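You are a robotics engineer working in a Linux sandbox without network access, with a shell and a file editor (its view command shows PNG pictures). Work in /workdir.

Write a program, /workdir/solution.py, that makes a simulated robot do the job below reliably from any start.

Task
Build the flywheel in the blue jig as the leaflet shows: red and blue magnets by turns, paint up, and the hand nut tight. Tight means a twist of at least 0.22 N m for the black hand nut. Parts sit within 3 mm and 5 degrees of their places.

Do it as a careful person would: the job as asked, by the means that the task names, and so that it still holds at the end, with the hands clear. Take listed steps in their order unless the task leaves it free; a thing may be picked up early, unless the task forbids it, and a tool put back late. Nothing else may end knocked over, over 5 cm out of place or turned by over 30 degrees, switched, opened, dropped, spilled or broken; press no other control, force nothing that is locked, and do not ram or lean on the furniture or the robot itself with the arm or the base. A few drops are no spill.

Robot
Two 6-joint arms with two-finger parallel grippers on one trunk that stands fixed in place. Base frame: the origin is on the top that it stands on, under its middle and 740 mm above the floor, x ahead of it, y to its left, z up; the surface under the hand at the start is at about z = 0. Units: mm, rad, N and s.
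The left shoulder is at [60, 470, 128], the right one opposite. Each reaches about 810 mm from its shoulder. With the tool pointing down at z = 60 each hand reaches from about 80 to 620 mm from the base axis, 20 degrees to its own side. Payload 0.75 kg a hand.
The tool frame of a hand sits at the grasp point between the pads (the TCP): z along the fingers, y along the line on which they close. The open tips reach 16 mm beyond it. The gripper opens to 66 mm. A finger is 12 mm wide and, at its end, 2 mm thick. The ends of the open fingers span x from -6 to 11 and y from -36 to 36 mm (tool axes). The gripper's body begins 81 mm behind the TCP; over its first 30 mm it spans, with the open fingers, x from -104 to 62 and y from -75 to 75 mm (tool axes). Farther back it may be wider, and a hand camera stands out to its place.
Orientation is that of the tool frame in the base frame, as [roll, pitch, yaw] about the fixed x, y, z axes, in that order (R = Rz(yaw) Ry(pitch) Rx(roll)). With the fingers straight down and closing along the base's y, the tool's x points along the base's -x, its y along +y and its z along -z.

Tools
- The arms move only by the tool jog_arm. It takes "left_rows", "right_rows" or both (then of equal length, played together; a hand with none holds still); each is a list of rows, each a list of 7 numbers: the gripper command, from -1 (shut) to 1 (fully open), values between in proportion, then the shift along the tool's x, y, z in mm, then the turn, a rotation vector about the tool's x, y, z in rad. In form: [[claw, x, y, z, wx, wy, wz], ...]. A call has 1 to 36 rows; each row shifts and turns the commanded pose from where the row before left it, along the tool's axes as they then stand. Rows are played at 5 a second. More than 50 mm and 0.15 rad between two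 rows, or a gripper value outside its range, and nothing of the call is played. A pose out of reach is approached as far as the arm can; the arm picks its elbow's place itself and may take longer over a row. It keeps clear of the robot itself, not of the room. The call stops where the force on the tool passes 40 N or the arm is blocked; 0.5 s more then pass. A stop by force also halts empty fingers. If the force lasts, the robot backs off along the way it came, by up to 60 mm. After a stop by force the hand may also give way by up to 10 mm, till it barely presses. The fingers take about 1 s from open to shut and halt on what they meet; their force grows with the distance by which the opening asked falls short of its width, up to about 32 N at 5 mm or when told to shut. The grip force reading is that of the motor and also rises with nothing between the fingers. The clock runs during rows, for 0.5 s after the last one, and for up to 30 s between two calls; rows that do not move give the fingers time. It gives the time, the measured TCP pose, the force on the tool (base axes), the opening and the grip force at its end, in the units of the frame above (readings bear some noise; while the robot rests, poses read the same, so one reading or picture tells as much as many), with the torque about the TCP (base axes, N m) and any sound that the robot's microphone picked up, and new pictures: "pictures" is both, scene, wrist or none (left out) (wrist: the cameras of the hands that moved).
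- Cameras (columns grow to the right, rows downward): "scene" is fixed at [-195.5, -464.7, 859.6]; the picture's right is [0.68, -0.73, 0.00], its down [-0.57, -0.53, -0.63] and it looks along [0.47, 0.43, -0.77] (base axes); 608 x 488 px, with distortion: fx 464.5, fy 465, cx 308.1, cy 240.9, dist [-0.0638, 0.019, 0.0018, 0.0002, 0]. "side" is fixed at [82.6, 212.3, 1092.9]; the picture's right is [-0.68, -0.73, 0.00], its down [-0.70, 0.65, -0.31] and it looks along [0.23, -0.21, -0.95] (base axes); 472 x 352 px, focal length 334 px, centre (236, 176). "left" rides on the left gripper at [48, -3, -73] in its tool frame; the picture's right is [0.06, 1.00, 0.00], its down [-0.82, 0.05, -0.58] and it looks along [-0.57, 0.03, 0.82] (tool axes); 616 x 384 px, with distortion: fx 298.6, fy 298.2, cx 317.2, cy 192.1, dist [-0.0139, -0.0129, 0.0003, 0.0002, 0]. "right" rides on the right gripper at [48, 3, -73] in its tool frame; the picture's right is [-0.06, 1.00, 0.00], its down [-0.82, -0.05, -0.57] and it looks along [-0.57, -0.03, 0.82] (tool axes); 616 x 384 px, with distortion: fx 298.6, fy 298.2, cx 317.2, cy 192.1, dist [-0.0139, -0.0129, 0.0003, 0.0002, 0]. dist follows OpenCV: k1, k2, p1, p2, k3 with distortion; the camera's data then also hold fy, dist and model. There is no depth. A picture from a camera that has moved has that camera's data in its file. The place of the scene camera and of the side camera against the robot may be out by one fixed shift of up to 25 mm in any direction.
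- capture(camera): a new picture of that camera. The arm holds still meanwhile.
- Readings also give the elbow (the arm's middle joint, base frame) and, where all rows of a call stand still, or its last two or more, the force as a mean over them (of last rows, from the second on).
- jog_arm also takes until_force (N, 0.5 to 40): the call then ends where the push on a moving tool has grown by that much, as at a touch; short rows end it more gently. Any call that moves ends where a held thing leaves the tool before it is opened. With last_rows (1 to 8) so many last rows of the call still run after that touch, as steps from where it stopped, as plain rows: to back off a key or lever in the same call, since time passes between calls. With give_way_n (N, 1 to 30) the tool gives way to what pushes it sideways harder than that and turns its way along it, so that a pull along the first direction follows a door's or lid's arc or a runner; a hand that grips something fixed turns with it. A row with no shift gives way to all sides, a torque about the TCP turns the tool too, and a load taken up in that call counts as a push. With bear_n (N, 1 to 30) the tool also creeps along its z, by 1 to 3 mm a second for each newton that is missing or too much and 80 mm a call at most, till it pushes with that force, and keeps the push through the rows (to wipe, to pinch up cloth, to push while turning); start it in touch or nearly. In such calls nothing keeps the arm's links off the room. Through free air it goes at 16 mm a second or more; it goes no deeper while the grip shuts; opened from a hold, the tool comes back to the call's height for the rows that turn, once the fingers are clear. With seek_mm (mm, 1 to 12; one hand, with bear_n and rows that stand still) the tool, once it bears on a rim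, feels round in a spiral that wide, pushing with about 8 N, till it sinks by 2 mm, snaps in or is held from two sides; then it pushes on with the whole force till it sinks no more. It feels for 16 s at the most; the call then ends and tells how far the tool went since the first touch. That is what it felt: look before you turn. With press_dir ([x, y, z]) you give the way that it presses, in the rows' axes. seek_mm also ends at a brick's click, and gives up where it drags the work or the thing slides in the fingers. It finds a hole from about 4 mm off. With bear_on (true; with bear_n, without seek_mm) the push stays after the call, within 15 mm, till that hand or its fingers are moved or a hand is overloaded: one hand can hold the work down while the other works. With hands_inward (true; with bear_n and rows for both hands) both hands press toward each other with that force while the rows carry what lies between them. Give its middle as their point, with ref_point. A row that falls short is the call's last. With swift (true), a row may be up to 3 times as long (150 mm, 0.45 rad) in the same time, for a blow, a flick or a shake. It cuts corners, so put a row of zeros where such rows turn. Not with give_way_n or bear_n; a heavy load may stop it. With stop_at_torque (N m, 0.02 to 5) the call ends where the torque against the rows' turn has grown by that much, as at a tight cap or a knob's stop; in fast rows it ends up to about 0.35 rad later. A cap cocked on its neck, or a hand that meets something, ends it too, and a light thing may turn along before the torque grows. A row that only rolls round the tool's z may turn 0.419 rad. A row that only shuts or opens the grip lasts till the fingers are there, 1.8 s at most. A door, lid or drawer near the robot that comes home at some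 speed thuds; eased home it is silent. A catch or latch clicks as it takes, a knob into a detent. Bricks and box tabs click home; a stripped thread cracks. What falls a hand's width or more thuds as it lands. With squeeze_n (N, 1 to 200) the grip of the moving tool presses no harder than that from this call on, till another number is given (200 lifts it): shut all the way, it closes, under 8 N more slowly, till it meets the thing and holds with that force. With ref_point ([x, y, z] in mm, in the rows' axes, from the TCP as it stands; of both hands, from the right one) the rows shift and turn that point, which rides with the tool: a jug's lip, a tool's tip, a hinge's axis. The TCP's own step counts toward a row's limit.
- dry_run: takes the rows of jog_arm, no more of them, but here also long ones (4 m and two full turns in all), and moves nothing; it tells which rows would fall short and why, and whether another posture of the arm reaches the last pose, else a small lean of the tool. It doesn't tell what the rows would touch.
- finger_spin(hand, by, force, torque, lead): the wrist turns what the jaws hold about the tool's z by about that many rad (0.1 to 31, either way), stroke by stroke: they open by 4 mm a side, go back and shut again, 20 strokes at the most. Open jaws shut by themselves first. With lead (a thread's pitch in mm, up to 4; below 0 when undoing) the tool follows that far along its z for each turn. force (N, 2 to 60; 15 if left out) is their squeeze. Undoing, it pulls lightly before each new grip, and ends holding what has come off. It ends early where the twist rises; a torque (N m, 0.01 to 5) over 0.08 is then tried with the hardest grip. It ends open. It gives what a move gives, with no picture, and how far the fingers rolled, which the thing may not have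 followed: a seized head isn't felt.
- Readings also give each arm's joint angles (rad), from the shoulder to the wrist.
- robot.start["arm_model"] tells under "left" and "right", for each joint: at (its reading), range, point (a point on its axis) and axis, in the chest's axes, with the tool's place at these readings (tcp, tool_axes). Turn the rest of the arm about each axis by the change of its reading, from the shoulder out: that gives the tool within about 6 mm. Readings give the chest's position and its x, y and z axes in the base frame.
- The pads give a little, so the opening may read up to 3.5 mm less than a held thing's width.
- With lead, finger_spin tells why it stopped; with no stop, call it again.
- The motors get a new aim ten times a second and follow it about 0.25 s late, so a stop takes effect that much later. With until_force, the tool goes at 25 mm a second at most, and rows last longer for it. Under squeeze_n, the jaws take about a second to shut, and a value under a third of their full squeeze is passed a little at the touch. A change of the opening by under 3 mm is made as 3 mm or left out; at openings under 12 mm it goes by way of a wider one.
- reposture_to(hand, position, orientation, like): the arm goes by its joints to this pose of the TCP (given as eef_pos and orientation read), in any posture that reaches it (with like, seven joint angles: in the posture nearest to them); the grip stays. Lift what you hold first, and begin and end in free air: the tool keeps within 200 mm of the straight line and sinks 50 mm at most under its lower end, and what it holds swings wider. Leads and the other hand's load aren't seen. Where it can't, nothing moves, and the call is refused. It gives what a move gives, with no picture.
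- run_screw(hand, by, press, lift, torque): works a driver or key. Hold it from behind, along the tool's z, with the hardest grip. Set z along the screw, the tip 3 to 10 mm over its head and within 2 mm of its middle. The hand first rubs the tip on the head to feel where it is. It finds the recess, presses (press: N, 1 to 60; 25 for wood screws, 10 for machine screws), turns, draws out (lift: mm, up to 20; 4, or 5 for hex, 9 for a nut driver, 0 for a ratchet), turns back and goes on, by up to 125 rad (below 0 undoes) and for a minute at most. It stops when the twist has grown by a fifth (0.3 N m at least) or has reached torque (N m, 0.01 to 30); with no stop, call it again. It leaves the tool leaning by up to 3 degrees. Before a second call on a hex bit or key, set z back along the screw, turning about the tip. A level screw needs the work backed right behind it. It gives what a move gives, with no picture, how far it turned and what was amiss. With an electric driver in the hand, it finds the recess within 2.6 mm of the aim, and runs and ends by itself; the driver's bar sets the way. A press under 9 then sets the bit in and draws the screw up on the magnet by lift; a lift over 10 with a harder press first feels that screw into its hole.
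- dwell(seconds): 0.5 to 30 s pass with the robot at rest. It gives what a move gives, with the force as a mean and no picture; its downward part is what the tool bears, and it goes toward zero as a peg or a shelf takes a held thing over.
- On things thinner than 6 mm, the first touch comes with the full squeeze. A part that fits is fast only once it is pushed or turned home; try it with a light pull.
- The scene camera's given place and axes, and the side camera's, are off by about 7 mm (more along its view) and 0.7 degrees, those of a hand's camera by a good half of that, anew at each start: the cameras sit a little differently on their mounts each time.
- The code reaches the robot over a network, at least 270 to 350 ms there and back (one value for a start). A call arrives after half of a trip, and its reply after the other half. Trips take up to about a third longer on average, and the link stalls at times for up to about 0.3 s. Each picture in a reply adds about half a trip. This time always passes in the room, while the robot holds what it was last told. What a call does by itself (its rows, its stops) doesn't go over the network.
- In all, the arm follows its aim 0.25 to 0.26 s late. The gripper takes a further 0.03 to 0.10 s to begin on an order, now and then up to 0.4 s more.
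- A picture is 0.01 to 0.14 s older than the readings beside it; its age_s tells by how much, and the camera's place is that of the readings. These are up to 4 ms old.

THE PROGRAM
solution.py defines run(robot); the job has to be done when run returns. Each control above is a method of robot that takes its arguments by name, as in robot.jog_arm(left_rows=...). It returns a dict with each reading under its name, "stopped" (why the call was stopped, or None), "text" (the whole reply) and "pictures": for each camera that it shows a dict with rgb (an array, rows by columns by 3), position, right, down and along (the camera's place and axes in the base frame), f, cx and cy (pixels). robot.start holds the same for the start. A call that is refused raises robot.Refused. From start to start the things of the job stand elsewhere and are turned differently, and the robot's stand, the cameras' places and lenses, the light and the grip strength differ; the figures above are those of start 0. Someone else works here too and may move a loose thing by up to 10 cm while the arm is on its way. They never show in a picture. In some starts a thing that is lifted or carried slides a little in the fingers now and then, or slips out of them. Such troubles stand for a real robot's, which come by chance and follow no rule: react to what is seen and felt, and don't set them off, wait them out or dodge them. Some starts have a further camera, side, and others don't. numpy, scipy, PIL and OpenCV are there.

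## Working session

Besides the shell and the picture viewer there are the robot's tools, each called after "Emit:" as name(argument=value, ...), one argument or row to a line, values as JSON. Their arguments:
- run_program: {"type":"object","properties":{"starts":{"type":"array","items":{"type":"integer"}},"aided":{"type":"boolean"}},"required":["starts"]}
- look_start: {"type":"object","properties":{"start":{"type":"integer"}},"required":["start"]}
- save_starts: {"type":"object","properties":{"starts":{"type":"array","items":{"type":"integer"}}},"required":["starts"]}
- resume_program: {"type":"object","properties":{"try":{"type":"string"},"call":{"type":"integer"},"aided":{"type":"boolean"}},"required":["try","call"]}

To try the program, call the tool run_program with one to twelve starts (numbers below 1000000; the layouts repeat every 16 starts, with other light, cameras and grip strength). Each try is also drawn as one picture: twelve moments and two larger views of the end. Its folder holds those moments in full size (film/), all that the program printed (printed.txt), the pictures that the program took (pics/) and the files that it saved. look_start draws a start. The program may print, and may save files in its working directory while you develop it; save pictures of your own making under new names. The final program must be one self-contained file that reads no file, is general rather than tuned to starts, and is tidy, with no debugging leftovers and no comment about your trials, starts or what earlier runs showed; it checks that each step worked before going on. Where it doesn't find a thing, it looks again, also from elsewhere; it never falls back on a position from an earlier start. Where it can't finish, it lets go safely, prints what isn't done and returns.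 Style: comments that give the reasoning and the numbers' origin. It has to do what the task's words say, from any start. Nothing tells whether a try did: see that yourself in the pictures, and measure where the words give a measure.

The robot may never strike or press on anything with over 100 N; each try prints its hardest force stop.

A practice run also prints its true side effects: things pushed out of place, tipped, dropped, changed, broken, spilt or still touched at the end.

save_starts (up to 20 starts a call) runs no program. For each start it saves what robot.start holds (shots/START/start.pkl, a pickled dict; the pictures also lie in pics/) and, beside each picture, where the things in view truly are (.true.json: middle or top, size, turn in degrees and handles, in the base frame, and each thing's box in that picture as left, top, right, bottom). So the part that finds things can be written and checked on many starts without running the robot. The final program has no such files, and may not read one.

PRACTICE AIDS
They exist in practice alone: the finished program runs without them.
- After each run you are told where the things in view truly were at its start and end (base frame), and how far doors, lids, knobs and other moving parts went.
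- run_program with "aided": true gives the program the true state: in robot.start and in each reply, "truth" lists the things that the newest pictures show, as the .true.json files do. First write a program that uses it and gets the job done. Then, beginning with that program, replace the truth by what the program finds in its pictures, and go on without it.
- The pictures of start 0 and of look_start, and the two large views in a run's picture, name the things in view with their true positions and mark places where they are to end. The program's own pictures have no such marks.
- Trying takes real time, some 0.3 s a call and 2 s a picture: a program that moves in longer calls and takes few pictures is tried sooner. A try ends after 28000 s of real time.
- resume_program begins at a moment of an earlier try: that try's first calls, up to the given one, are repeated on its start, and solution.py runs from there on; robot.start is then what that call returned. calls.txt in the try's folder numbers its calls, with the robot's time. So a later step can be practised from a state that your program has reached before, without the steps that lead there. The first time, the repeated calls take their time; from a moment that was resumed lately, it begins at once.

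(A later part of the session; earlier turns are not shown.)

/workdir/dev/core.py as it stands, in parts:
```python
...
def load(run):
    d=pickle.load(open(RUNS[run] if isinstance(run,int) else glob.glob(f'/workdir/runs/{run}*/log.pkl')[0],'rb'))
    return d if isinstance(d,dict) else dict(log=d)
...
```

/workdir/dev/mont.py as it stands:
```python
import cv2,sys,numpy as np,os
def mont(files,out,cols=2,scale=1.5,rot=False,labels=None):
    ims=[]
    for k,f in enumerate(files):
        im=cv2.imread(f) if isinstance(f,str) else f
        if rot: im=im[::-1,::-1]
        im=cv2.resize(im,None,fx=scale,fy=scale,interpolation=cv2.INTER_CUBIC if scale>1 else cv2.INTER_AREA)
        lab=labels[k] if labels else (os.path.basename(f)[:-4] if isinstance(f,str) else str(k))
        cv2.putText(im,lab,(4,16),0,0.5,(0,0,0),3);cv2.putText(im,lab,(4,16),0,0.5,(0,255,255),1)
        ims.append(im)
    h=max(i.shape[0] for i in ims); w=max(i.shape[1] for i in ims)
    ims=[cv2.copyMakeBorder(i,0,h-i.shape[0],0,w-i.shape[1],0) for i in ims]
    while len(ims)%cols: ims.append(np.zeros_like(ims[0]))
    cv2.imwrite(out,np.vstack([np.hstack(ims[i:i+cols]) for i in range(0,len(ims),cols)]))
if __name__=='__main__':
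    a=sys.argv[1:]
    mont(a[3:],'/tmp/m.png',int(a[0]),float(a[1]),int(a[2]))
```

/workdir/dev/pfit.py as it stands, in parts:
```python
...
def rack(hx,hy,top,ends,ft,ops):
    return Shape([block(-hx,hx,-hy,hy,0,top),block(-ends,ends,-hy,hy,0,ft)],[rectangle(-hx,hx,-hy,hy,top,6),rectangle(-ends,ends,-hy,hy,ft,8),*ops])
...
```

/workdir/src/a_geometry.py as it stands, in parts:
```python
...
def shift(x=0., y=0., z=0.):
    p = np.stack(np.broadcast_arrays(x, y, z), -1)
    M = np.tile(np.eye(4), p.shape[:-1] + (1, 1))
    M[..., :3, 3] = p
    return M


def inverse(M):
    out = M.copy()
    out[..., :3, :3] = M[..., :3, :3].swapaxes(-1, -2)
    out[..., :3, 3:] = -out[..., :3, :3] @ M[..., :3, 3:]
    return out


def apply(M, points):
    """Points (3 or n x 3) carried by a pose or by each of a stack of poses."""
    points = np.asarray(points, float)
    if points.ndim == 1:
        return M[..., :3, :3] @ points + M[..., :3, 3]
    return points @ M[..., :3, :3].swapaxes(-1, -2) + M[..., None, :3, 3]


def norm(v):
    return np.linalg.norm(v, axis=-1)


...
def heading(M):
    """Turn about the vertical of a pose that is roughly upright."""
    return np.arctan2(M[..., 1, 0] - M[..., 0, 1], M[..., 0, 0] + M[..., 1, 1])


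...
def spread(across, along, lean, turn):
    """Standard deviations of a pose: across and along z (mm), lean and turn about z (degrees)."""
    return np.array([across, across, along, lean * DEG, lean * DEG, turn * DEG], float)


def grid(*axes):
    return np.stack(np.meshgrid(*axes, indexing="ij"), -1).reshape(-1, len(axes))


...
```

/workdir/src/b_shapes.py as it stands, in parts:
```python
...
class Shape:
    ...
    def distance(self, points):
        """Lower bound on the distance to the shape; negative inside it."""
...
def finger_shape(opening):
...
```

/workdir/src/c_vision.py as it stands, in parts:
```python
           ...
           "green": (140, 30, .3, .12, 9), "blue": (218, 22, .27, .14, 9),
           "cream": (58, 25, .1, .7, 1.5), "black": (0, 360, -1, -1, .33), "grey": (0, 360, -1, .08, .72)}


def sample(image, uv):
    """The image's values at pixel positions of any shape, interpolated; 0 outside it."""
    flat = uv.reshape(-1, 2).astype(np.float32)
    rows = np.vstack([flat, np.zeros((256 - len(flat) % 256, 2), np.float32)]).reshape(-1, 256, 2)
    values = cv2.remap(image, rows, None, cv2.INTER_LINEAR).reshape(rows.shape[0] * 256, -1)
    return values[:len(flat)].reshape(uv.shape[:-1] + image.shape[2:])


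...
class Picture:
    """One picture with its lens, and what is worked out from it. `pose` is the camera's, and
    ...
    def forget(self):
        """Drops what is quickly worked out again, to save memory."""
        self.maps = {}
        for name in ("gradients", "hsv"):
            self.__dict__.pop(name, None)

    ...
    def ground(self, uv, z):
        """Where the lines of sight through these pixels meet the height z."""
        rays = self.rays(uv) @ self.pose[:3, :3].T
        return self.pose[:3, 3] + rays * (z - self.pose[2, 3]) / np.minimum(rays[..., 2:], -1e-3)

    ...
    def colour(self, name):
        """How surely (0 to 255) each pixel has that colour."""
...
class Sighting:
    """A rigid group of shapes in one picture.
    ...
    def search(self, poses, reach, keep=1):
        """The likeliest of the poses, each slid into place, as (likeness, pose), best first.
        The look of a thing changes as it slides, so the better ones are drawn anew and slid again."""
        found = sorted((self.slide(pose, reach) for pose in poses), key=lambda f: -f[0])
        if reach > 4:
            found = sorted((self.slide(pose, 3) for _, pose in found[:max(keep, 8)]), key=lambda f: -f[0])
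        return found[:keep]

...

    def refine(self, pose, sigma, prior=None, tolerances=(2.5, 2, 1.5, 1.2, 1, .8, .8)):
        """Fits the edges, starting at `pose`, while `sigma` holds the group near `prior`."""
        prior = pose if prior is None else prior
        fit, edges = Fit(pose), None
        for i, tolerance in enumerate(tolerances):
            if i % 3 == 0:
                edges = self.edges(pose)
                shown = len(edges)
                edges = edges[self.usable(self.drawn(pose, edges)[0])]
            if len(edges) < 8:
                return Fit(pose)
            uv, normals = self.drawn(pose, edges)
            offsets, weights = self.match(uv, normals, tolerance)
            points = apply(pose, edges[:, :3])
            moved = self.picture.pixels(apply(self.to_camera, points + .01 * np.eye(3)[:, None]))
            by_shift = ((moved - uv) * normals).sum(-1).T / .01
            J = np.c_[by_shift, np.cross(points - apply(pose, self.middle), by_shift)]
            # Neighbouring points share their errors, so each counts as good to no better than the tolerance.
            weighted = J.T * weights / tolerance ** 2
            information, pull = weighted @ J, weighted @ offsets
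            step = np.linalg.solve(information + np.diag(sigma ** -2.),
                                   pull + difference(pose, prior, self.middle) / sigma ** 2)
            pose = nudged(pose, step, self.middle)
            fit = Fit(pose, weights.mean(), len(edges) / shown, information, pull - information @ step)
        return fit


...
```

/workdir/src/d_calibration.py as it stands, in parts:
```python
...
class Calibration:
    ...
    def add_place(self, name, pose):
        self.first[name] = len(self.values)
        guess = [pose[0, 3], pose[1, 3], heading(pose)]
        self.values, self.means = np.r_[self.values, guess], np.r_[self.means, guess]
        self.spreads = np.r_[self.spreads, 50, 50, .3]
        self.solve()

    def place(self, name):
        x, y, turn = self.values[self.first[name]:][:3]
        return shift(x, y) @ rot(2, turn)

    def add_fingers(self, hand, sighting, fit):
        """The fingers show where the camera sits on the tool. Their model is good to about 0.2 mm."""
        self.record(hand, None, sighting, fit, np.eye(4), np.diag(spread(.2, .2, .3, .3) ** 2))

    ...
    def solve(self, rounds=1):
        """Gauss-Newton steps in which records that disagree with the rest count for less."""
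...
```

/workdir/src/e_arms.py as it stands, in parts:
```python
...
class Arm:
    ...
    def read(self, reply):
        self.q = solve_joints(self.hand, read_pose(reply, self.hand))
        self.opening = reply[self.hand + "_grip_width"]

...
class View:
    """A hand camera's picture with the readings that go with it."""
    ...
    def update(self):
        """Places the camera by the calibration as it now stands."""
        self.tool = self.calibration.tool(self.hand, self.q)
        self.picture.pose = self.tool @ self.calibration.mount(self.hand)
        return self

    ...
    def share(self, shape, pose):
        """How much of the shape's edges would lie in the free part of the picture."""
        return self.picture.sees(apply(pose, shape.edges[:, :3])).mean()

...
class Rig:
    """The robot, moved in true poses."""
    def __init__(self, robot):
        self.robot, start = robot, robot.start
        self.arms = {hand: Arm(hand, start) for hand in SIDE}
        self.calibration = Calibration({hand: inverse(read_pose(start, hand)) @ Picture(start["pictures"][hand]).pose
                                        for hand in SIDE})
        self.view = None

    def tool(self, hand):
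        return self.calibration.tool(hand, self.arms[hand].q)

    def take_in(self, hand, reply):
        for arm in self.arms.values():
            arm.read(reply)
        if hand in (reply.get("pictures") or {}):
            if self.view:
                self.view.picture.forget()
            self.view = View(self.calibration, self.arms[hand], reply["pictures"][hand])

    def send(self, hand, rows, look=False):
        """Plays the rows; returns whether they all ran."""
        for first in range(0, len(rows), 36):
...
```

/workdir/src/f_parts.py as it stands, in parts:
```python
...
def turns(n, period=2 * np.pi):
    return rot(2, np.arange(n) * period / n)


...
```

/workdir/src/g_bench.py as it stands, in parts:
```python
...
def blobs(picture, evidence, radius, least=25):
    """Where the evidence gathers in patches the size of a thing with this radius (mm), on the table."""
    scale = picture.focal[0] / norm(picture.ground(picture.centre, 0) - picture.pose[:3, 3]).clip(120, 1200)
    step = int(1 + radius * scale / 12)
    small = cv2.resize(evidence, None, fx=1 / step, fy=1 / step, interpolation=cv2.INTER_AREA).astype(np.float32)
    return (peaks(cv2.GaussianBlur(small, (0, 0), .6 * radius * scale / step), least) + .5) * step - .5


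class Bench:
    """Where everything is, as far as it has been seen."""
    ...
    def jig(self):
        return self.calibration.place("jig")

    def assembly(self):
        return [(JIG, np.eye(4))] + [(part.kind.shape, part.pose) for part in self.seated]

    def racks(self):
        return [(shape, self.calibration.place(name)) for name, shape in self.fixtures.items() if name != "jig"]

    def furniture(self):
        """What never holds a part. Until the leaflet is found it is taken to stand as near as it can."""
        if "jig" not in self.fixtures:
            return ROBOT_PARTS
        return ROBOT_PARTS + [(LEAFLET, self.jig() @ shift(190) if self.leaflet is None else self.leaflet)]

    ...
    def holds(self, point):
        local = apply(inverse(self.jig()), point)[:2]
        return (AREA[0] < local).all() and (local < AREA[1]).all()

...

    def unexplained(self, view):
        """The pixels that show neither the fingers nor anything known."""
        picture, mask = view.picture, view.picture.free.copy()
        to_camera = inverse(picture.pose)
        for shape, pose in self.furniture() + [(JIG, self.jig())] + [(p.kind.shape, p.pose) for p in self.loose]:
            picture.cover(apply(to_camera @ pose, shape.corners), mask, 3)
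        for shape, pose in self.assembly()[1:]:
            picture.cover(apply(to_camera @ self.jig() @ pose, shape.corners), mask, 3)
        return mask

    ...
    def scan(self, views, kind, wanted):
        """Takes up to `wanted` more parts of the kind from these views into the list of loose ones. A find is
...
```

View /tmp/m.png

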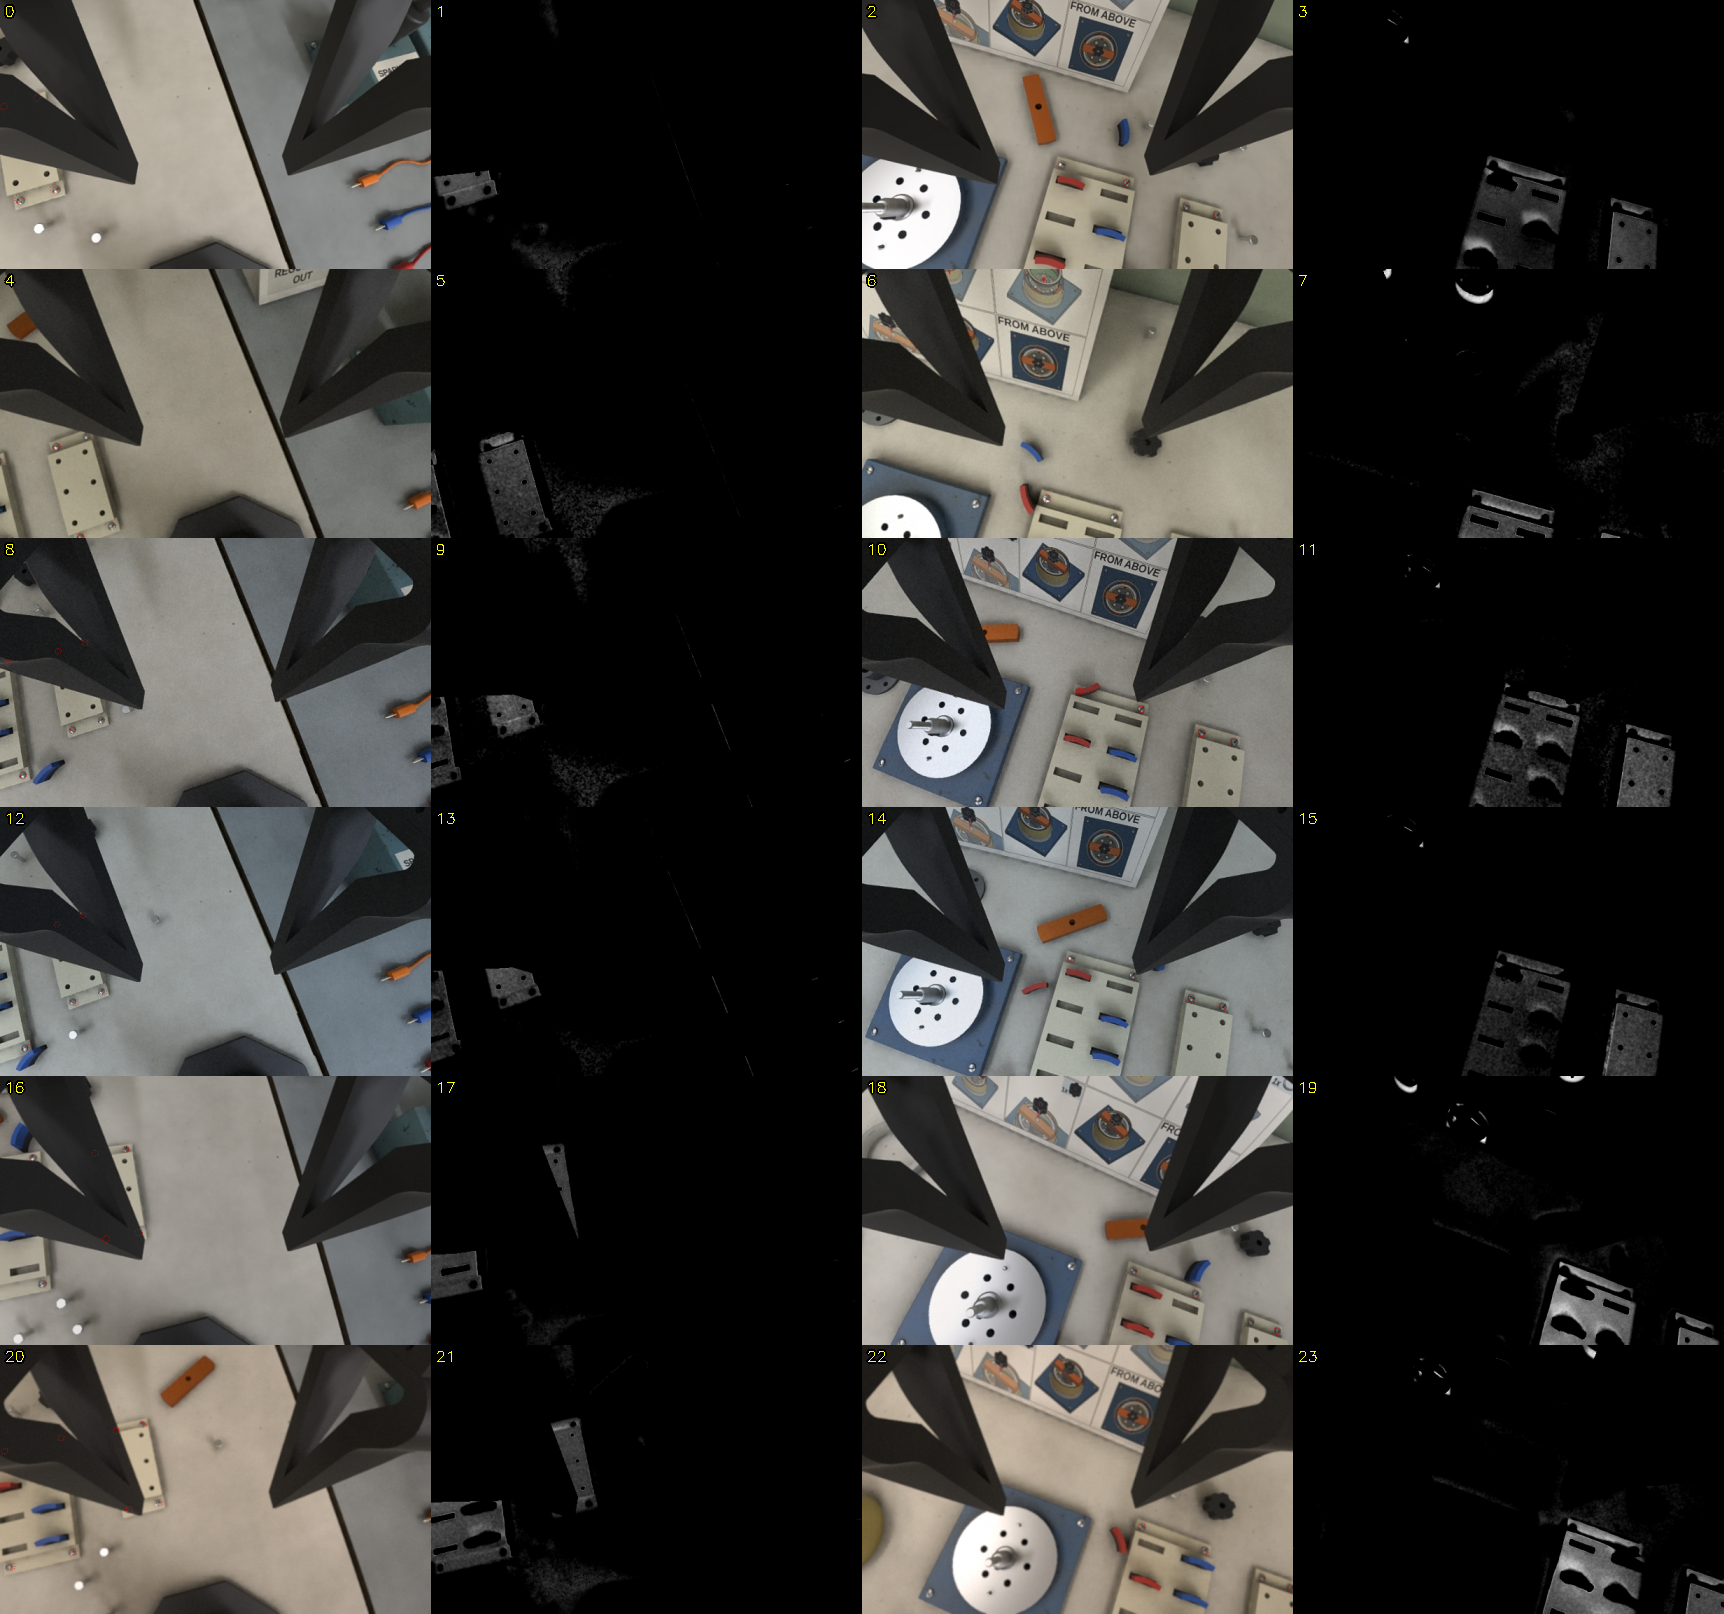

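```bash
cd /workdir; python3 - <<'E'
s=open('src/g_bench.py').read()
s=s.replace('''    def unexplained(self, view):''','''    def measure(self, view, name):
        """Fits a fixed thing in the view and, if it shows well, takes that into the calibration."""
        shape, pose = self.fixtures[name], self.calibration.place(name)
        if view.update().share(shape, pose) < .4:
            return False
        point = apply(pose, shape.middle)
        sighting = view.sighting(self.assembly() if name == "jig" else shape)
        doubt = 2 * view.doubt(point) + spread(1, 1, .3, .3)
        start = sighting.search([pose @ rot(2, k * doubt[5] / 2) for k in (-1, 0, 1)], 1.5 * norm(doubt[:3]))[0][1]
        fit = sighting.refine(start, doubt, tolerances=COARSE if doubt[2] > 5 else FINE)
        if fit.support < .6 or fit.seen < .4:
            return False
        self.calibration.add(view.hand, view.q, sighting, fit, name)
        self.calibration.solve(3 if doubt[2] > 5 else 1)
        return True

    def spot_jig(self, picture):
        """The jig's pose in a picture from any camera, as (support, pose). Of the two ways
        round that it looks alike, it stands with its key toward the worker."""
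        sighting, best = Sighting(picture, picture.pose, JIG), (0, None)
        for uv in blobs(picture, picture.colour("blue") * picture.free, 80)[:4]:
            point = picture.ground(uv, PLATE_TOP)
            pose = sighting.search(shift(*point[:2]) @ rot(2, -np.pi / 2) @ turns(30, np.pi), 80)[0][1]
            fit = sighting.refine(pose, spread(20, 20, 3, 4), tolerances=COARSE)
            if fit.seen > .55 and fit.support > best[0] and 100 < point[0] < 550 and abs(point[1]) < 400:
                best = fit.support, shift(*fit.pose[:2, 3]) @ rot(2, heading(fit.pose))
        picture.forget()
        return best

    def add_fixture(self, name, shape, pose):
        self.fixtures[name] = shape
        self.calibration.add_place(name, pose)

    def find_leaflet(self, views):
        """The leaflet stands somewhere behind the jig, facing the worker."""
        middle, found = self.jig() @ shift(220), []
        poses = [middle @ shift(0, y) @ rot(2, a * DEG) for y, a in grid([-70, 0, 70], range(-10, 11, 2))]
        for view in views:
            if view.update().share(LEAFLET, middle) > .3:
                sighting = view.sighting(LEAFLET)
                likeness, pose = sighting.search(poses, 60)[0]
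                found.append((likeness, sighting.refine(pose, spread(10, 1, .3, 2), tolerances=COARSE).pose))
                view.picture.forget()
        likeness, pose = max(found, key=lambda f: f[0], default=(0, None))
        if likeness > .3:
            self.leaflet = pose

    def find_rack(self, views, name, shape):
        """The racks are cream and screwed down square to the jig."""
        found = []
        for view in views:
            picture, sighting = view.update().picture, view.sighting(shape)
            for uv in blobs(picture, picture.colour("cream") * self.unexplained(view), shape.radius * .7, 15)[:3]:
                point = picture.ground(uv, 15)
                if self.holds(point) and all(rack.distance(apply(inverse(at), point)) > 10 for rack, at in self.racks()):
                    likeness, pose = sighting.search([shift(*point[:2]) @ rot(2, heading(self.jig()))], 60)[0]
                    fit = sighting.refine(pose, spread(3, 2, .5, 2))
                    found.append((likeness * fit.support * (fit.seen > .55), fit.pose))
            picture.forget()
        mark, pose = max(found, key=lambda f: f[0], default=(0, None))
        if mark > .3:
            self.add_fixture(name, shape, pose)

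    def unexplained(self, view):''')
open('src/g_bench.py','w').write(s)
s=open('src/c_vision.py').read()
s=s.replace("tolerances=(2.5, 2, 1.5, 1.2, 1, .8, .8)","tolerances=FINE")
s=s.replace('''

def sample(''','''# How far (px) from the model an edge is looked for, round by round.
FINE, COARSE = (2.5, 2, 1.5, 1.2, 1, .8, .8), (6, 5, 4, 3, 2.5, 2, 1.5, 1.2, 1, .8, .8)


def sample(''',1)
s=s.replace('(58, 25, .1, .7, 1.5)','(58, 25, .1, .6, 1.5)')
open('src/c_vision.py','w').write(s)
s=open('src/e_arms.py').read()
s=s.replace('''        self.view = None

''','''        self.view = None

    def place_camera(self, hand, data):
        """Finds where the camera sits from the open fingers in its picture; it is most off along its view."""
        mount = self.calibration.nominal[hand]
        sighting = Sighting(Picture(data), mount, finger_shape(self.arms[hand].opening), held=True)
        found = sighting.search([shift(*mount[:3, 2] * k) for k in range(-24, 25, 2)], 14, keep=3)
        fit = max((sighting.refine(pose, spread(6, 6, .5, .5), np.eye(4), COARSE[2:]) for _, pose in found),
                  key=lambda f: f.support)
        if fit.support > .8:
            self.calibration.add_fingers(hand, sighting, fit)
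            self.calibration.solve(3)
        return fit.support > .8

''',1)
open('src/e_arms.py','w').write(s)
E
cd dev; cat > off.py <<'E'
from core import *
NAMES={'flywheel cup':'cup','flywheel hub':'hub','steel rivet':'rivet','magnet cage':'cage','red magnet':'red magnet','blue magnet':'blue magnet','magnet liner':'liner','clamp bar':'bar','hand nut':'nut','black hand nut':'nut'}
COUNT={'rivet':6,'red magnet':4,'blue magnet':4}
class Fake: pass
def truths(d):
    T={}
    for r in [d['start']]+d['log']:
        for t in r.get('truth',[]): T[(t['name'],tuple(t['centre']))]=t
    return list(T.values())
def setup(s):
    d=load(s);rb=Fake();rb.start=d['start'];rig=Rig(rb);b=Bench(rig.calibration)
    for h in SIDE: assert rig.place_camera(h,d['start']['pictures'][h])
    sup,pose=b.spot_jig(Picture(d['start']['pictures']['scene']));print(s,'jig from scene %.2f'%sup,pose[:2,3],heading(pose)/DEG)
    b.add_fixture('jig',JIG,pose)
    views=[]
    for r in d['log']:
        if r['tag']=='odd': continue
        a=rig.arms[r['hand']];a.read(r);views.append(View(rig.calibration,a,r['pictures'][r['hand']]));views[-1].tag=r['tag']
    jv=[v for v in views if v.tag=='jig'];k=min(2,len(jv)-1);jv=jv[k:]+jv[:k]
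    sup,pose=b.spot_jig(jv[0].picture);cal=rig.calibration;i=cal.first['jig'];cal.values[i:i+3]=cal.means[i:i+3]=[*pose[:2,3],heading(pose)]
    n=[b.measure(v,'jig') for v in jv+[v for v in views if v.tag!='jig']]
    right=[v for v in views if v.hand=='right'];b.find_leaflet(right)
    for name,shape in(('magnet rack',MAGNET_RACK),('rivet rack',RIVET_RACK)):
        b.find_rack(right,name,shape)
        if name in b.fixtures: n+=[b.measure(v,name) for v in right]
    for v in views: v.picture.forget()
    print('  ',sum(n),'fits',[(inverse(b.jig())@p)[:2,3].round(1) for _,p in b.racks()+b.furniture()[-1:]])
    return d,rig,b,views
if __name__=='__main__':
  for s in map(int,sys.argv[1:]):
    t=time.time();d,rig,b,views=setup(s);t1=time.time();T=truths(d)
    for kind in KINDS.values():
        n=COUNT.get(kind.name,1);got=b.scan(views,kind,n+3);tt=[x for x in T if NAMES[x['name']]==kind.name];out=[]
        b.loose=[p for p in b.loose if not any(p is g for g in got[n:])]
        for p in got:
            e=min([norm(p.middle()[:2]-x['centre'][:2]) for x in tt],default=-1)
            out.append('%.2f'%p.likeness+('' if 0<=e<15 else '?' if e<0 else '!(%d,%d)'%tuple(p.middle()[:2])))
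        miss=[(x['centre'],x['tilt']) for x in tt if not any(norm(p.middle()[:2]-x['centre'][:2])<15 for p in got)]
        print('   ',kind.name,*out,'MISSED %s'%miss if miss else '',end=';')
    print('\n   time %.1f %.1f'%(t1-t,time.time()-t1))
E
(python3 off.py 0 1 2 3 4 5 6 7 > /tmp/o1 2>&1 & python3 off.py 8 9 10 11 12 13 14 15 > /tmp/o2 2>&1; wait); cat /tmp/o1 /tmp/o2
```

```text
0 jig from scene 0.93 [329.81  -5.46] -0.6142116945830186
   7 fits [array([190.,   0.])]
    cup 0.56 ;    cage 0.55 ;    bar 0.73? ;    red magnet 0.76 0.60 0.56 0.54 ;    blue magnet 0.31!(563,-134) 0.31!(611,-115) 0.30!(618,-71) 0.29!(578,-83) 0.29!(594,-49) 0.29!(656,-102) 0.28!(623,-191) MISSED [([181.0, -236.0, 12.0], 0), ([302.0, -251.0, 12.0], 0), ([351.0, -208.0, 17.0], 0), ([476.0, -204.0, 12.0], 0)];    hub 0.70 0.37!(606,-142) 0.36!(700,-75) 0.34!(628,-31) ;    nut 0.25? 0.24? 0.23? 0.23? ;    liner 0.47!(583,73) 0.43!(278,-167) 0.43!(614,-16) 0.42!(614,-136) MISSED [([542.0, 367.0, 8.0], 0)];    rivet 0.70 0.57!(591,-149) 0.56!(577,-131) 0.55!(637,-24) 0.55!(669,85) 0.55!(408,-138) 0.55!(593,-116) 0.54!(625,-11) 0.53!(637,158) MISSED [([246.0, -328.0, 11.0], 0), ([503.0, -369.0, 11.0], 0), ([498.0, -237.0, 11.0], 0), ([386.0, -385.0, 11.0], 0), ([217.0, -385.0, 11.0], 0)];
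   time 3.3 20.7
1 jig from scene 0.89 [ 267.04 -143.26] 0.09541885969475099
   6 fits [array([190.,   0.])]
    cup 0.55 0.27!(202,-23) ;    cage 0.46 ;    bar 0.67? 0.30? ;    red magnet 0.64!(381,-317) 0.63 0.58 0.56 MISSED [([370.0, -307.0, 17.0], 0)];    blue magnet 0.48!(709,-257) 0.34!(491,-338) 0.31!(502,-228) 0.31!(491,-375) 0.28!(523,-325) 0.28!(503,-326) 0.28!(310,-61) MISSED [([169.0, -359.0, 4.0], 90), ([259.0, -358.0, 17.0], 0), ([301.0, -358.0, 17.0], 0)];    hub 0.69 0.37!(673,-161) 0.34!(631,-382) 0.31!(620,-318) ;    nut 0.23? ;    liner 0.68? 0.46? 0.42? 0.38? ;    rivet 0.70!(550,-330) 0.66!(549,-379) 0.66!(711,-291) 0.63!(551,-353) 0.62!(511,-356) 0.57 0.56!(546,-414) 0.55!(525,-33) 0.54!(569,-415) MISSED [([396.0, -467.0, 11.0], 0), ([352.0, -245.0, 11.0], 0), ([440.0, -77.0, 11.0], 0), ([133.0, -578.0, 11.0], 0), ([438.0, -431.0, 11.0], 0)];
   time 2.9 20.0
2 jig from scene 0.84 [ 303.88 -184.56] -0.10903272462105656
   2 fits [array([190.,  -0.])]
    cup 0.45 ;    cage MISSED [([250.0, 187.0, 13.0], 0)];    bar ;    red magnet 0.64 0.59 0.53 0.51 ;    blue magnet 0.68!(410,-463) 0.57 0.51 0.47 0.30!(565,-317) 0.30!(556,-335) 0.30!(557,-243) ;    hub 0.64 0.29!(575,-357) 0.29!(659,-389) 0.29!(618,-393) ;    nut 0.47? 0.24? 0.23? ;    liner 0.70? 0.43? 0.37? 0.36? ;    rivet 0.63 0.60!(628,-368) 0.60!(627,-321) 0.57!(574,-348) 0.56!(410,-338) 0.56!(631,-342) 0.55!(409,-422) 0.55!(244,-427) 0.54!(627,-308) MISSED [([521.0, -563.0, 11.0], 0), ([233.0, -337.0, 7.0], 61), ([403.0, -587.0, 11.0], 0), ([177.0, -362.0, 11.0], 0), ([149.0, -628.0, 11.0], 0)];
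   time 2.5 23.5
3 jig from scene 0.92 [223.79  31.9 ] 0.5820117151698097
   6 fits [array([190.,   0.])]
    cup 0.55 ;    cage MISSED [([440.0, 392.0, 13.0], 0)];    bar 0.59? ;    red magnet 0.67 0.59 0.55 0.54 0.37 ;    blue magnet 0.65 0.43!(107,-190) 0.30!(480,-79) 0.29!(197,-74) 0.28!(504,-97) 0.28!(234,-199) 0.28!(465,-113) MISSED [([123.0, -183.0, 4.0], 90), ([209.0, -208.0, 17.0], 0), ([251.0, -208.0, 17.0], 0)];    hub 0.61 0.32!(628,-4) 0.32!(503,-88) 0.30!(575,-35) ;    nut ;    liner 0.44? 0.38? 0.37? 0.36? ;    rivet 0.58!(521,-81) 0.55!(524,97) 0.55 0.55!(524,-95) 0.54!(564,110) 0.54!(457,131) 0.53!(466,82) 0.53!(522,-30) 0.52!(312,-137) MISSED [([85.0, -278.0, 11.0], 0), ([571.0, -220.0, 11.0], 0), ([320.0, -384.0, 11.0], 0), ([71.0, -228.0, 11.0], 0), ([121.0, -355.0, 11.0], 0)];
   time 2.9 20.5
4 jig from scene 0.88 [298.67  14.32] 0.416492566328028
   7 fits [array([190.,   0.])]
    cup 0.63 ;    cage MISSED [([232.0, 428.0, 13.0], 0)];    bar 0.72 ;    red magnet 0.58 0.53 0.51 0.47 ;    blue magnet 0.67 0.62 0.60 0.56 0.28!(596,-80) 0.28!(533,-139) 0.28!(574,-48) ;    hub 0.66 0.34!(719,-69) 0.31!(664,-94) 0.28!(609,-196) ;    nut 0.47? 0.22? ;    liner 0.41!(577,37) 0.36!(633,-51) 0.35!(580,75) 0.34!(577,-98) MISSED [([554.0, 323.0, 8.0], 0)];    rivet 0.67 0.59 0.56 0.55!(412,-301) 0.54!(415,-217) 0.54!(633,-124) 0.53!(605,-115) 0.51!(609,-61) 0.51!(607,156) MISSED [([285.0, -389.0, 11.0], 0), ([474.0, -293.0, 11.0], 0), ([574.0, -378.0, 11.0], 0), ([542.0, -342.0, 11.0], 0)];
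   time 3.0 23.0
5 jig from scene 0.89 [276.64  22.11] -0.7508159409764796
   18 fits [array([   9.8, -190.3]), array([  25.3, -335.2]), array([211.6, -10.1])]
    cup 0.53 ;    cage 0.44 ;    bar 0.69? ;    red magnet 0.70 0.69 0.65 0.61 ;    blue magnet 0.74 0.71 0.58!(407,-221) 0.56 ;    hub 0.73 0.34!(518,52) 0.26!(129,-440) 0.25!(336,-326) ;    nut 0.46? ;    liner 0.53? 0.29? 0.26? 0.25? ;    rivet 0.73 0.69 0.62 0.60 0.53 0.53!(222,-209) 0.52!(363,-347) 0.52!(362,-128) 0.51!(206,-215) MISSED [([384.0, -163.0, 4.0], 80)];
   time 3.0 30.1
6 jig from scene 0.85 [ 321.7  -191.95] 0.387548173610027
   7 fits [array([190.,   0.])]
    cup 0.56!(225,6) MISSED [([208.0, 8.0, 17.0], 0)];    cage MISSED [([256.0, 179.0, 13.0], 0)];    bar MISSED [([282.0, -671.0, 6.0], 0)];    red magnet 0.72 0.65 0.51 MISSED [([439.0, -383.0, 5.0], 90)];    blue magnet 0.41 0.33!(563,-340) 0.31!(548,-264) 0.30!(598,-348) 0.29!(574,-308) 0.28!(579,-407) 0.28!(553,-363) MISSED [([263.0, -448.0, 12.0], 0), ([319.0, -464.0, 12.0], 0), ([403.0, -464.0, 12.0], 0)];    hub 0.64 0.33!(703,-219) 0.32!(575,-384) 0.30!(32,-4) ;    nut 0.23? 0.23? 0.22? ;    liner 0.55 0.45!(552,-155) 0.41!(696,-219) 0.40!(281,-372) ;    rivet 0.60 0.59!(424,-343) 0.58!(625,-370) 0.57 0.57!(412,-340) 0.57!(573,-373) 0.57!(622,-347) 0.56 0.56!(248,-337) MISSED [([458.0, -477.0, 11.0], 0), ([578.0, -453.0, 11.0], 0), ([172.0, -610.0, 11.0], 0)];
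   time 2.9 22.6
7 jig from scene 0.87 [241.98  60.04] 0.922722520920534
   3 fits [array([190.,   0.])]
    cup 0.53 ;    cage 0.50 ;    bar 0.65? ;    red magnet 0.68 0.61 0.60 0.54 0.24!(330,-22) ;    blue magnet 0.31!(521,29) 0.31!(529,65) 0.30!(525,-110) 0.29!(527,-20) 0.29!(512,-69) 0.27!(542,-36) 0.27 MISSED [([206.0, -205.0, 4.0], 90), ([259.0, -158.0, 17.0], 0), ([377.0, -158.0, 6.0], 90)];    hub 0.59 0.30!(357,301) 0.30!(568,-22) 0.29!(544,-65) ;    nut 0.49? 0.22? ;    liner 0.42? 0.35? 0.35? 0.35? ;    rivet 0.67 0.61 0.58!(569,238) 0.53!(748,192) 0.52!(362,-85) 0.52!(506,127) 0.51!(200,-88) 0.51!(599,172) 0.50!(606,-45) MISSED [([414.0, -232.0, 11.0], 0), ([476.0, -294.0, 11.0], 0), ([296.0, -212.0, 11.0], 0), ([406.0, -85.0, 11.0], 0)];
   time 2.1 19.2
8 jig from scene 0.85 [301.1  11.5] 0.752448338823465
   21 fits [array([  10.1, -190. ]), array([  25.3, -335.1]), array([226. ,   2.7])]
    cup 0.50 ;    cage 0.49 ;    bar 0.71? ;    red magnet 0.70 0.61 0.61 0.51 ;    blue magnet 0.69 0.66 0.66 0.64!(445,-259) ;    hub 0.71 0.26!(127,-437) 0.24!(445,399) 0.23!(587,-189) ;    nut 0.43? ;    liner 0.67? 0.60? 0.28? 0.22? ;    rivet 0.64 0.63 0.59 0.59 0.58 0.54 0.53!(415,-230) 0.48!(258,-218) 0.48!(249,-126) ;
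   time 3.5 27.8
9 jig from scene 0.93 [322.04 -68.82] 0.2370097153583079
   6 fits [array([190.,  -0.])]
    cup MISSED [([381.0, 333.0, 17.0], 0)];    cage 0.50!(81,197) MISSED [([93.0, 180.0, 13.0], 0)];    bar 0.57? ;    red magnet 0.61!(300,-204) 0.59!(363,-273) 0.56 0.54!(406,-279) MISSED [([291.0, -190.0, 12.0], 0), ([351.0, -252.0, 17.0], 0), ([393.0, -252.0, 17.0], 0)];    blue magnet 0.66 0.65!(354,-324) 0.63!(454,-334) 0.55!(317,-330) 0.36!(-48,24) 0.34!(580,-124) 0.33!(556,-295) MISSED [([309.0, -308.0, 17.0], 0), ([351.0, -308.0, 17.0], 0)];    hub 0.50!(27,6) 0.33!(687,-216) 0.33!(741,-218) 0.31!(660,-196) MISSED [([307.0, 125.0, 12.0], 0)];    nut 0.53? 0.30? 0.23? 0.22? ;    liner 0.51? 0.46? 0.43? 0.42? ;    rivet 0.67!(294,-238) 0.65!(421,-341) 0.65 0.61!(618,-269) 0.61 0.58!(568,-262) 0.57!(418,-250) 0.57!(619,-280) 0.57!(622,-237) MISSED [([517.0, -354.0, 11.0], 0), ([606.0, -349.0, 11.0], 0), ([283.0, -223.0, 11.0], 0), ([221.0, -351.0, 11.0], 0)];
   time 2.3 20.8
10 jig from scene 0.88 [ 300.25 -100.04] 0.6072059499029436
   6 fits [array([190.,   0.])]
    cup 0.46 ;    cage MISSED [([213.0, 346.0, 13.0], 0)];    bar 0.63? ;    red magnet 0.62 0.58 0.56 0.53 0.48!(216,-135) ;    blue magnet 0.33!(696,-40) 0.32!(566,-78) 0.31!(709,-105) 0.30!(565,-169) 0.29!(607,-102) 0.29!(617,-119) 0.29!(631,-170) MISSED [([181.0, -285.0, 12.0], 0), ([291.0, -365.0, 12.0], 0), ([366.0, -354.0, 12.0], 0)];    hub 0.71 0.34!(608,-200) 0.33!(415,146) 0.33!(634,-226) ;    nut 0.24? 0.24? 0.23? 0.23? ;    liner 0.62? 0.60? 0.43? 0.42? ;    rivet 0.59!(413,-232) 0.59!(583,-154) 0.57 0.56 0.56!(672,-189) 0.56!(243,-234) 0.55!(635,-160) 0.55!(639,-74) 0.54!(662,-164) MISSED [([462.0, -321.0, 11.0], 0), ([334.0, -526.0, 11.0], 0), ([290.0, -510.0, 11.0], 0), ([194.0, -351.0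, 11.0], 0)];
   time 2.5 22.2
11 jig from scene 0.70 [334.   -93.24] 0.176320240857778
   5 fits [array([190.,   0.])]
    cup 0.54 ;    cage MISSED [([182.0, 262.0, 13.0], 0)];    bar 0.61? ;    red magnet 0.67 0.54 0.54 0.51 ;    blue magnet 0.49 0.33!(571,-270) 0.29!(378,-6) 0.29!(560,-232) 0.29!(573,-106) 0.29!(606,-255) 0.29!(591,-224) MISSED [([309.0, -308.0, 17.0], 0), ([351.0, -308.0, 17.0], 0)];    hub 0.66 0.33!(582,-222) 0.27!(626,-141) 0.27!(752,-179) ;    nut 0.22? 0.22? ;    liner 0.73? 0.52? 0.42? 0.41? ;    rivet 0.64 0.61 0.58!(589,33) 0.57 0.57!(635,-248) 0.55!(658,94) 0.55!(598,61) 0.55!(634,-181) 0.55!(637,-204) MISSED [([195.0, -211.0, 11.0], 0), ([303.0, -458.0, 11.0], 0), ([394.0, -363.0, 11.0], 0), ([472.0, -393.0, 11.0], 0)];
   time 2.5 22.4
12 jig from scene 0.88 [334.73 -70.74] -0.31382732978919076
   21 fits [array([   9.9, -189.5]), array([  25.3, -334. ]), array([213.8,  69.5])]
    cup 0.54 ;    cage 0.44 ;    bar 0.60? ;    red magnet 0.63 0.63 0.61 0.57 ;    blue magnet 0.74 0.71 0.71 0.67 0.24!(248,-14) ;    hub 0.59 0.34!(25,-7) 0.28!(526,270) 0.24!(395,-308) ;    nut 0.47? ;    liner 0.27!(437,-250) 0.22!(466,-305) 0.22!(197,-316) MISSED [([529.0, 270.0, 8.0], 0)];    rivet 0.69 0.60 0.60 0.59 0.58!(243,-238) 0.52!(286,-453) 0.51!(410,-442) 0.51!(308,303) 0.50!(189,-97) MISSED [([468.0, -263.0, 11.0], 0), ([159.0, -361.0, 11.0], 0)];
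   time 3.6 27.3
13 jig from scene 0.77 [305.92 -44.83] -0.8712420790273365
   7 fits [array([190.,   0.])]
    cup 0.67 ;    cage 0.57 ;    bar 0.72? ;    red magnet 0.72 0.65 0.57 0.56 ;    blue magnet 0.56!(507,-213) 0.34!(572,-69) 0.31!(605,-187) 0.30!(565,-172) 0.29!(622,-118) 0.29!(708,-52) 0.28!(573,-207) MISSED [([220.0, -267.0, 5.0], 90), ([309.0, -258.0, 17.0], 0), ([351.0, -258.0, 17.0], 0)];    hub 0.60 0.33!(614,-199) 0.31!(592,-162) 0.30!(581,-6) ;    nut 0.22? ;    liner 0.76? 0.43? 0.42? 0.41? ;    rivet 0.61 0.57!(585,-171) 0.55!(410,-184) 0.55!(633,113) 0.54!(250,-184) 0.54!(643,-155) 0.54!(686,-189) 0.52!(639,-234) 0.52!(683,-169) MISSED [([416.0, -444.0, 11.0], 0), ([464.0, -466.0, 11.0], 0), ([448.0, -358.0, 11.0], 0), ([118.0, -281.0, 11.0], 0), ([184.0, -252.0, 11.0], 0), ([116.0, -253.0, 4.0], 80)];
   time 3.3 19.7
14 jig from scene 0.96 [327.71 -55.15] 0.439343699593292
   7 fits [array([190.,   0.])]
    cup 0.52 ;    cage 0.56 ;    bar ;    red magnet 0.60 0.57 0.48 0.48 ;    blue magnet 0.30!(668,-103) 0.29!(542,-211) 0.29!(563,-162) 0.29!(574,-221) 0.28!(597,-218) 0.27!(545,-119) 0.26!(561,-127) MISSED [([186.0, -367.0, 12.0], 0), ([309.0, -258.0, 17.0], 0), ([340.0, -312.0, 12.0], 0)];    hub 0.70 0.36!(708,-146) 0.30!(489,225) 0.30!(655,-174) ;    nut 0.48? 0.23? 0.23? ;    liner 0.71? 0.47? 0.42? 0.41? ;    rivet 0.68 0.56!(592,-206) 0.56 0.55!(645,114) 0.55!(584,38) 0.54!(244,-181) 0.53!(702,75) 0.53!(631,-197) 0.52!(660,113) MISSED [([387.0, -298.0, 4.0], 80), ([251.0, -239.0, 16.0], 0), ([231.0, -416.0, 11.0], 0), ([391.0, -150.0, 11.0], 0)];
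   time 3.4 20.5
15 jig from scene 0.91 [260.48  77.02] 0.33744106569335486
   13 fits [array([   9.6, -190.2]), array([  24.9, -334.7]), array([207.5,   6.7])]
    cup 0.51 ;    cage 0.50 ;    bar 0.59? ;    red magnet 0.71 0.71 0.55 0.50 ;    blue magnet 0.73 0.64 0.63 0.51 ;    hub 0.64 0.36!(326,286) 0.23!(504,218) 0.23!(207,-150) ;    nut 0.40? ;    liner 0.79 0.28!(234,-224) 0.25!(250,-66) 0.24!(306,-37) ;    rivet 0.75 0.70 0.70 0.61 0.54!(404,-257) 0.54 0.52 0.52!(198,-79) 0.51!(201,-54) ;
   time 3.0 20.3
```

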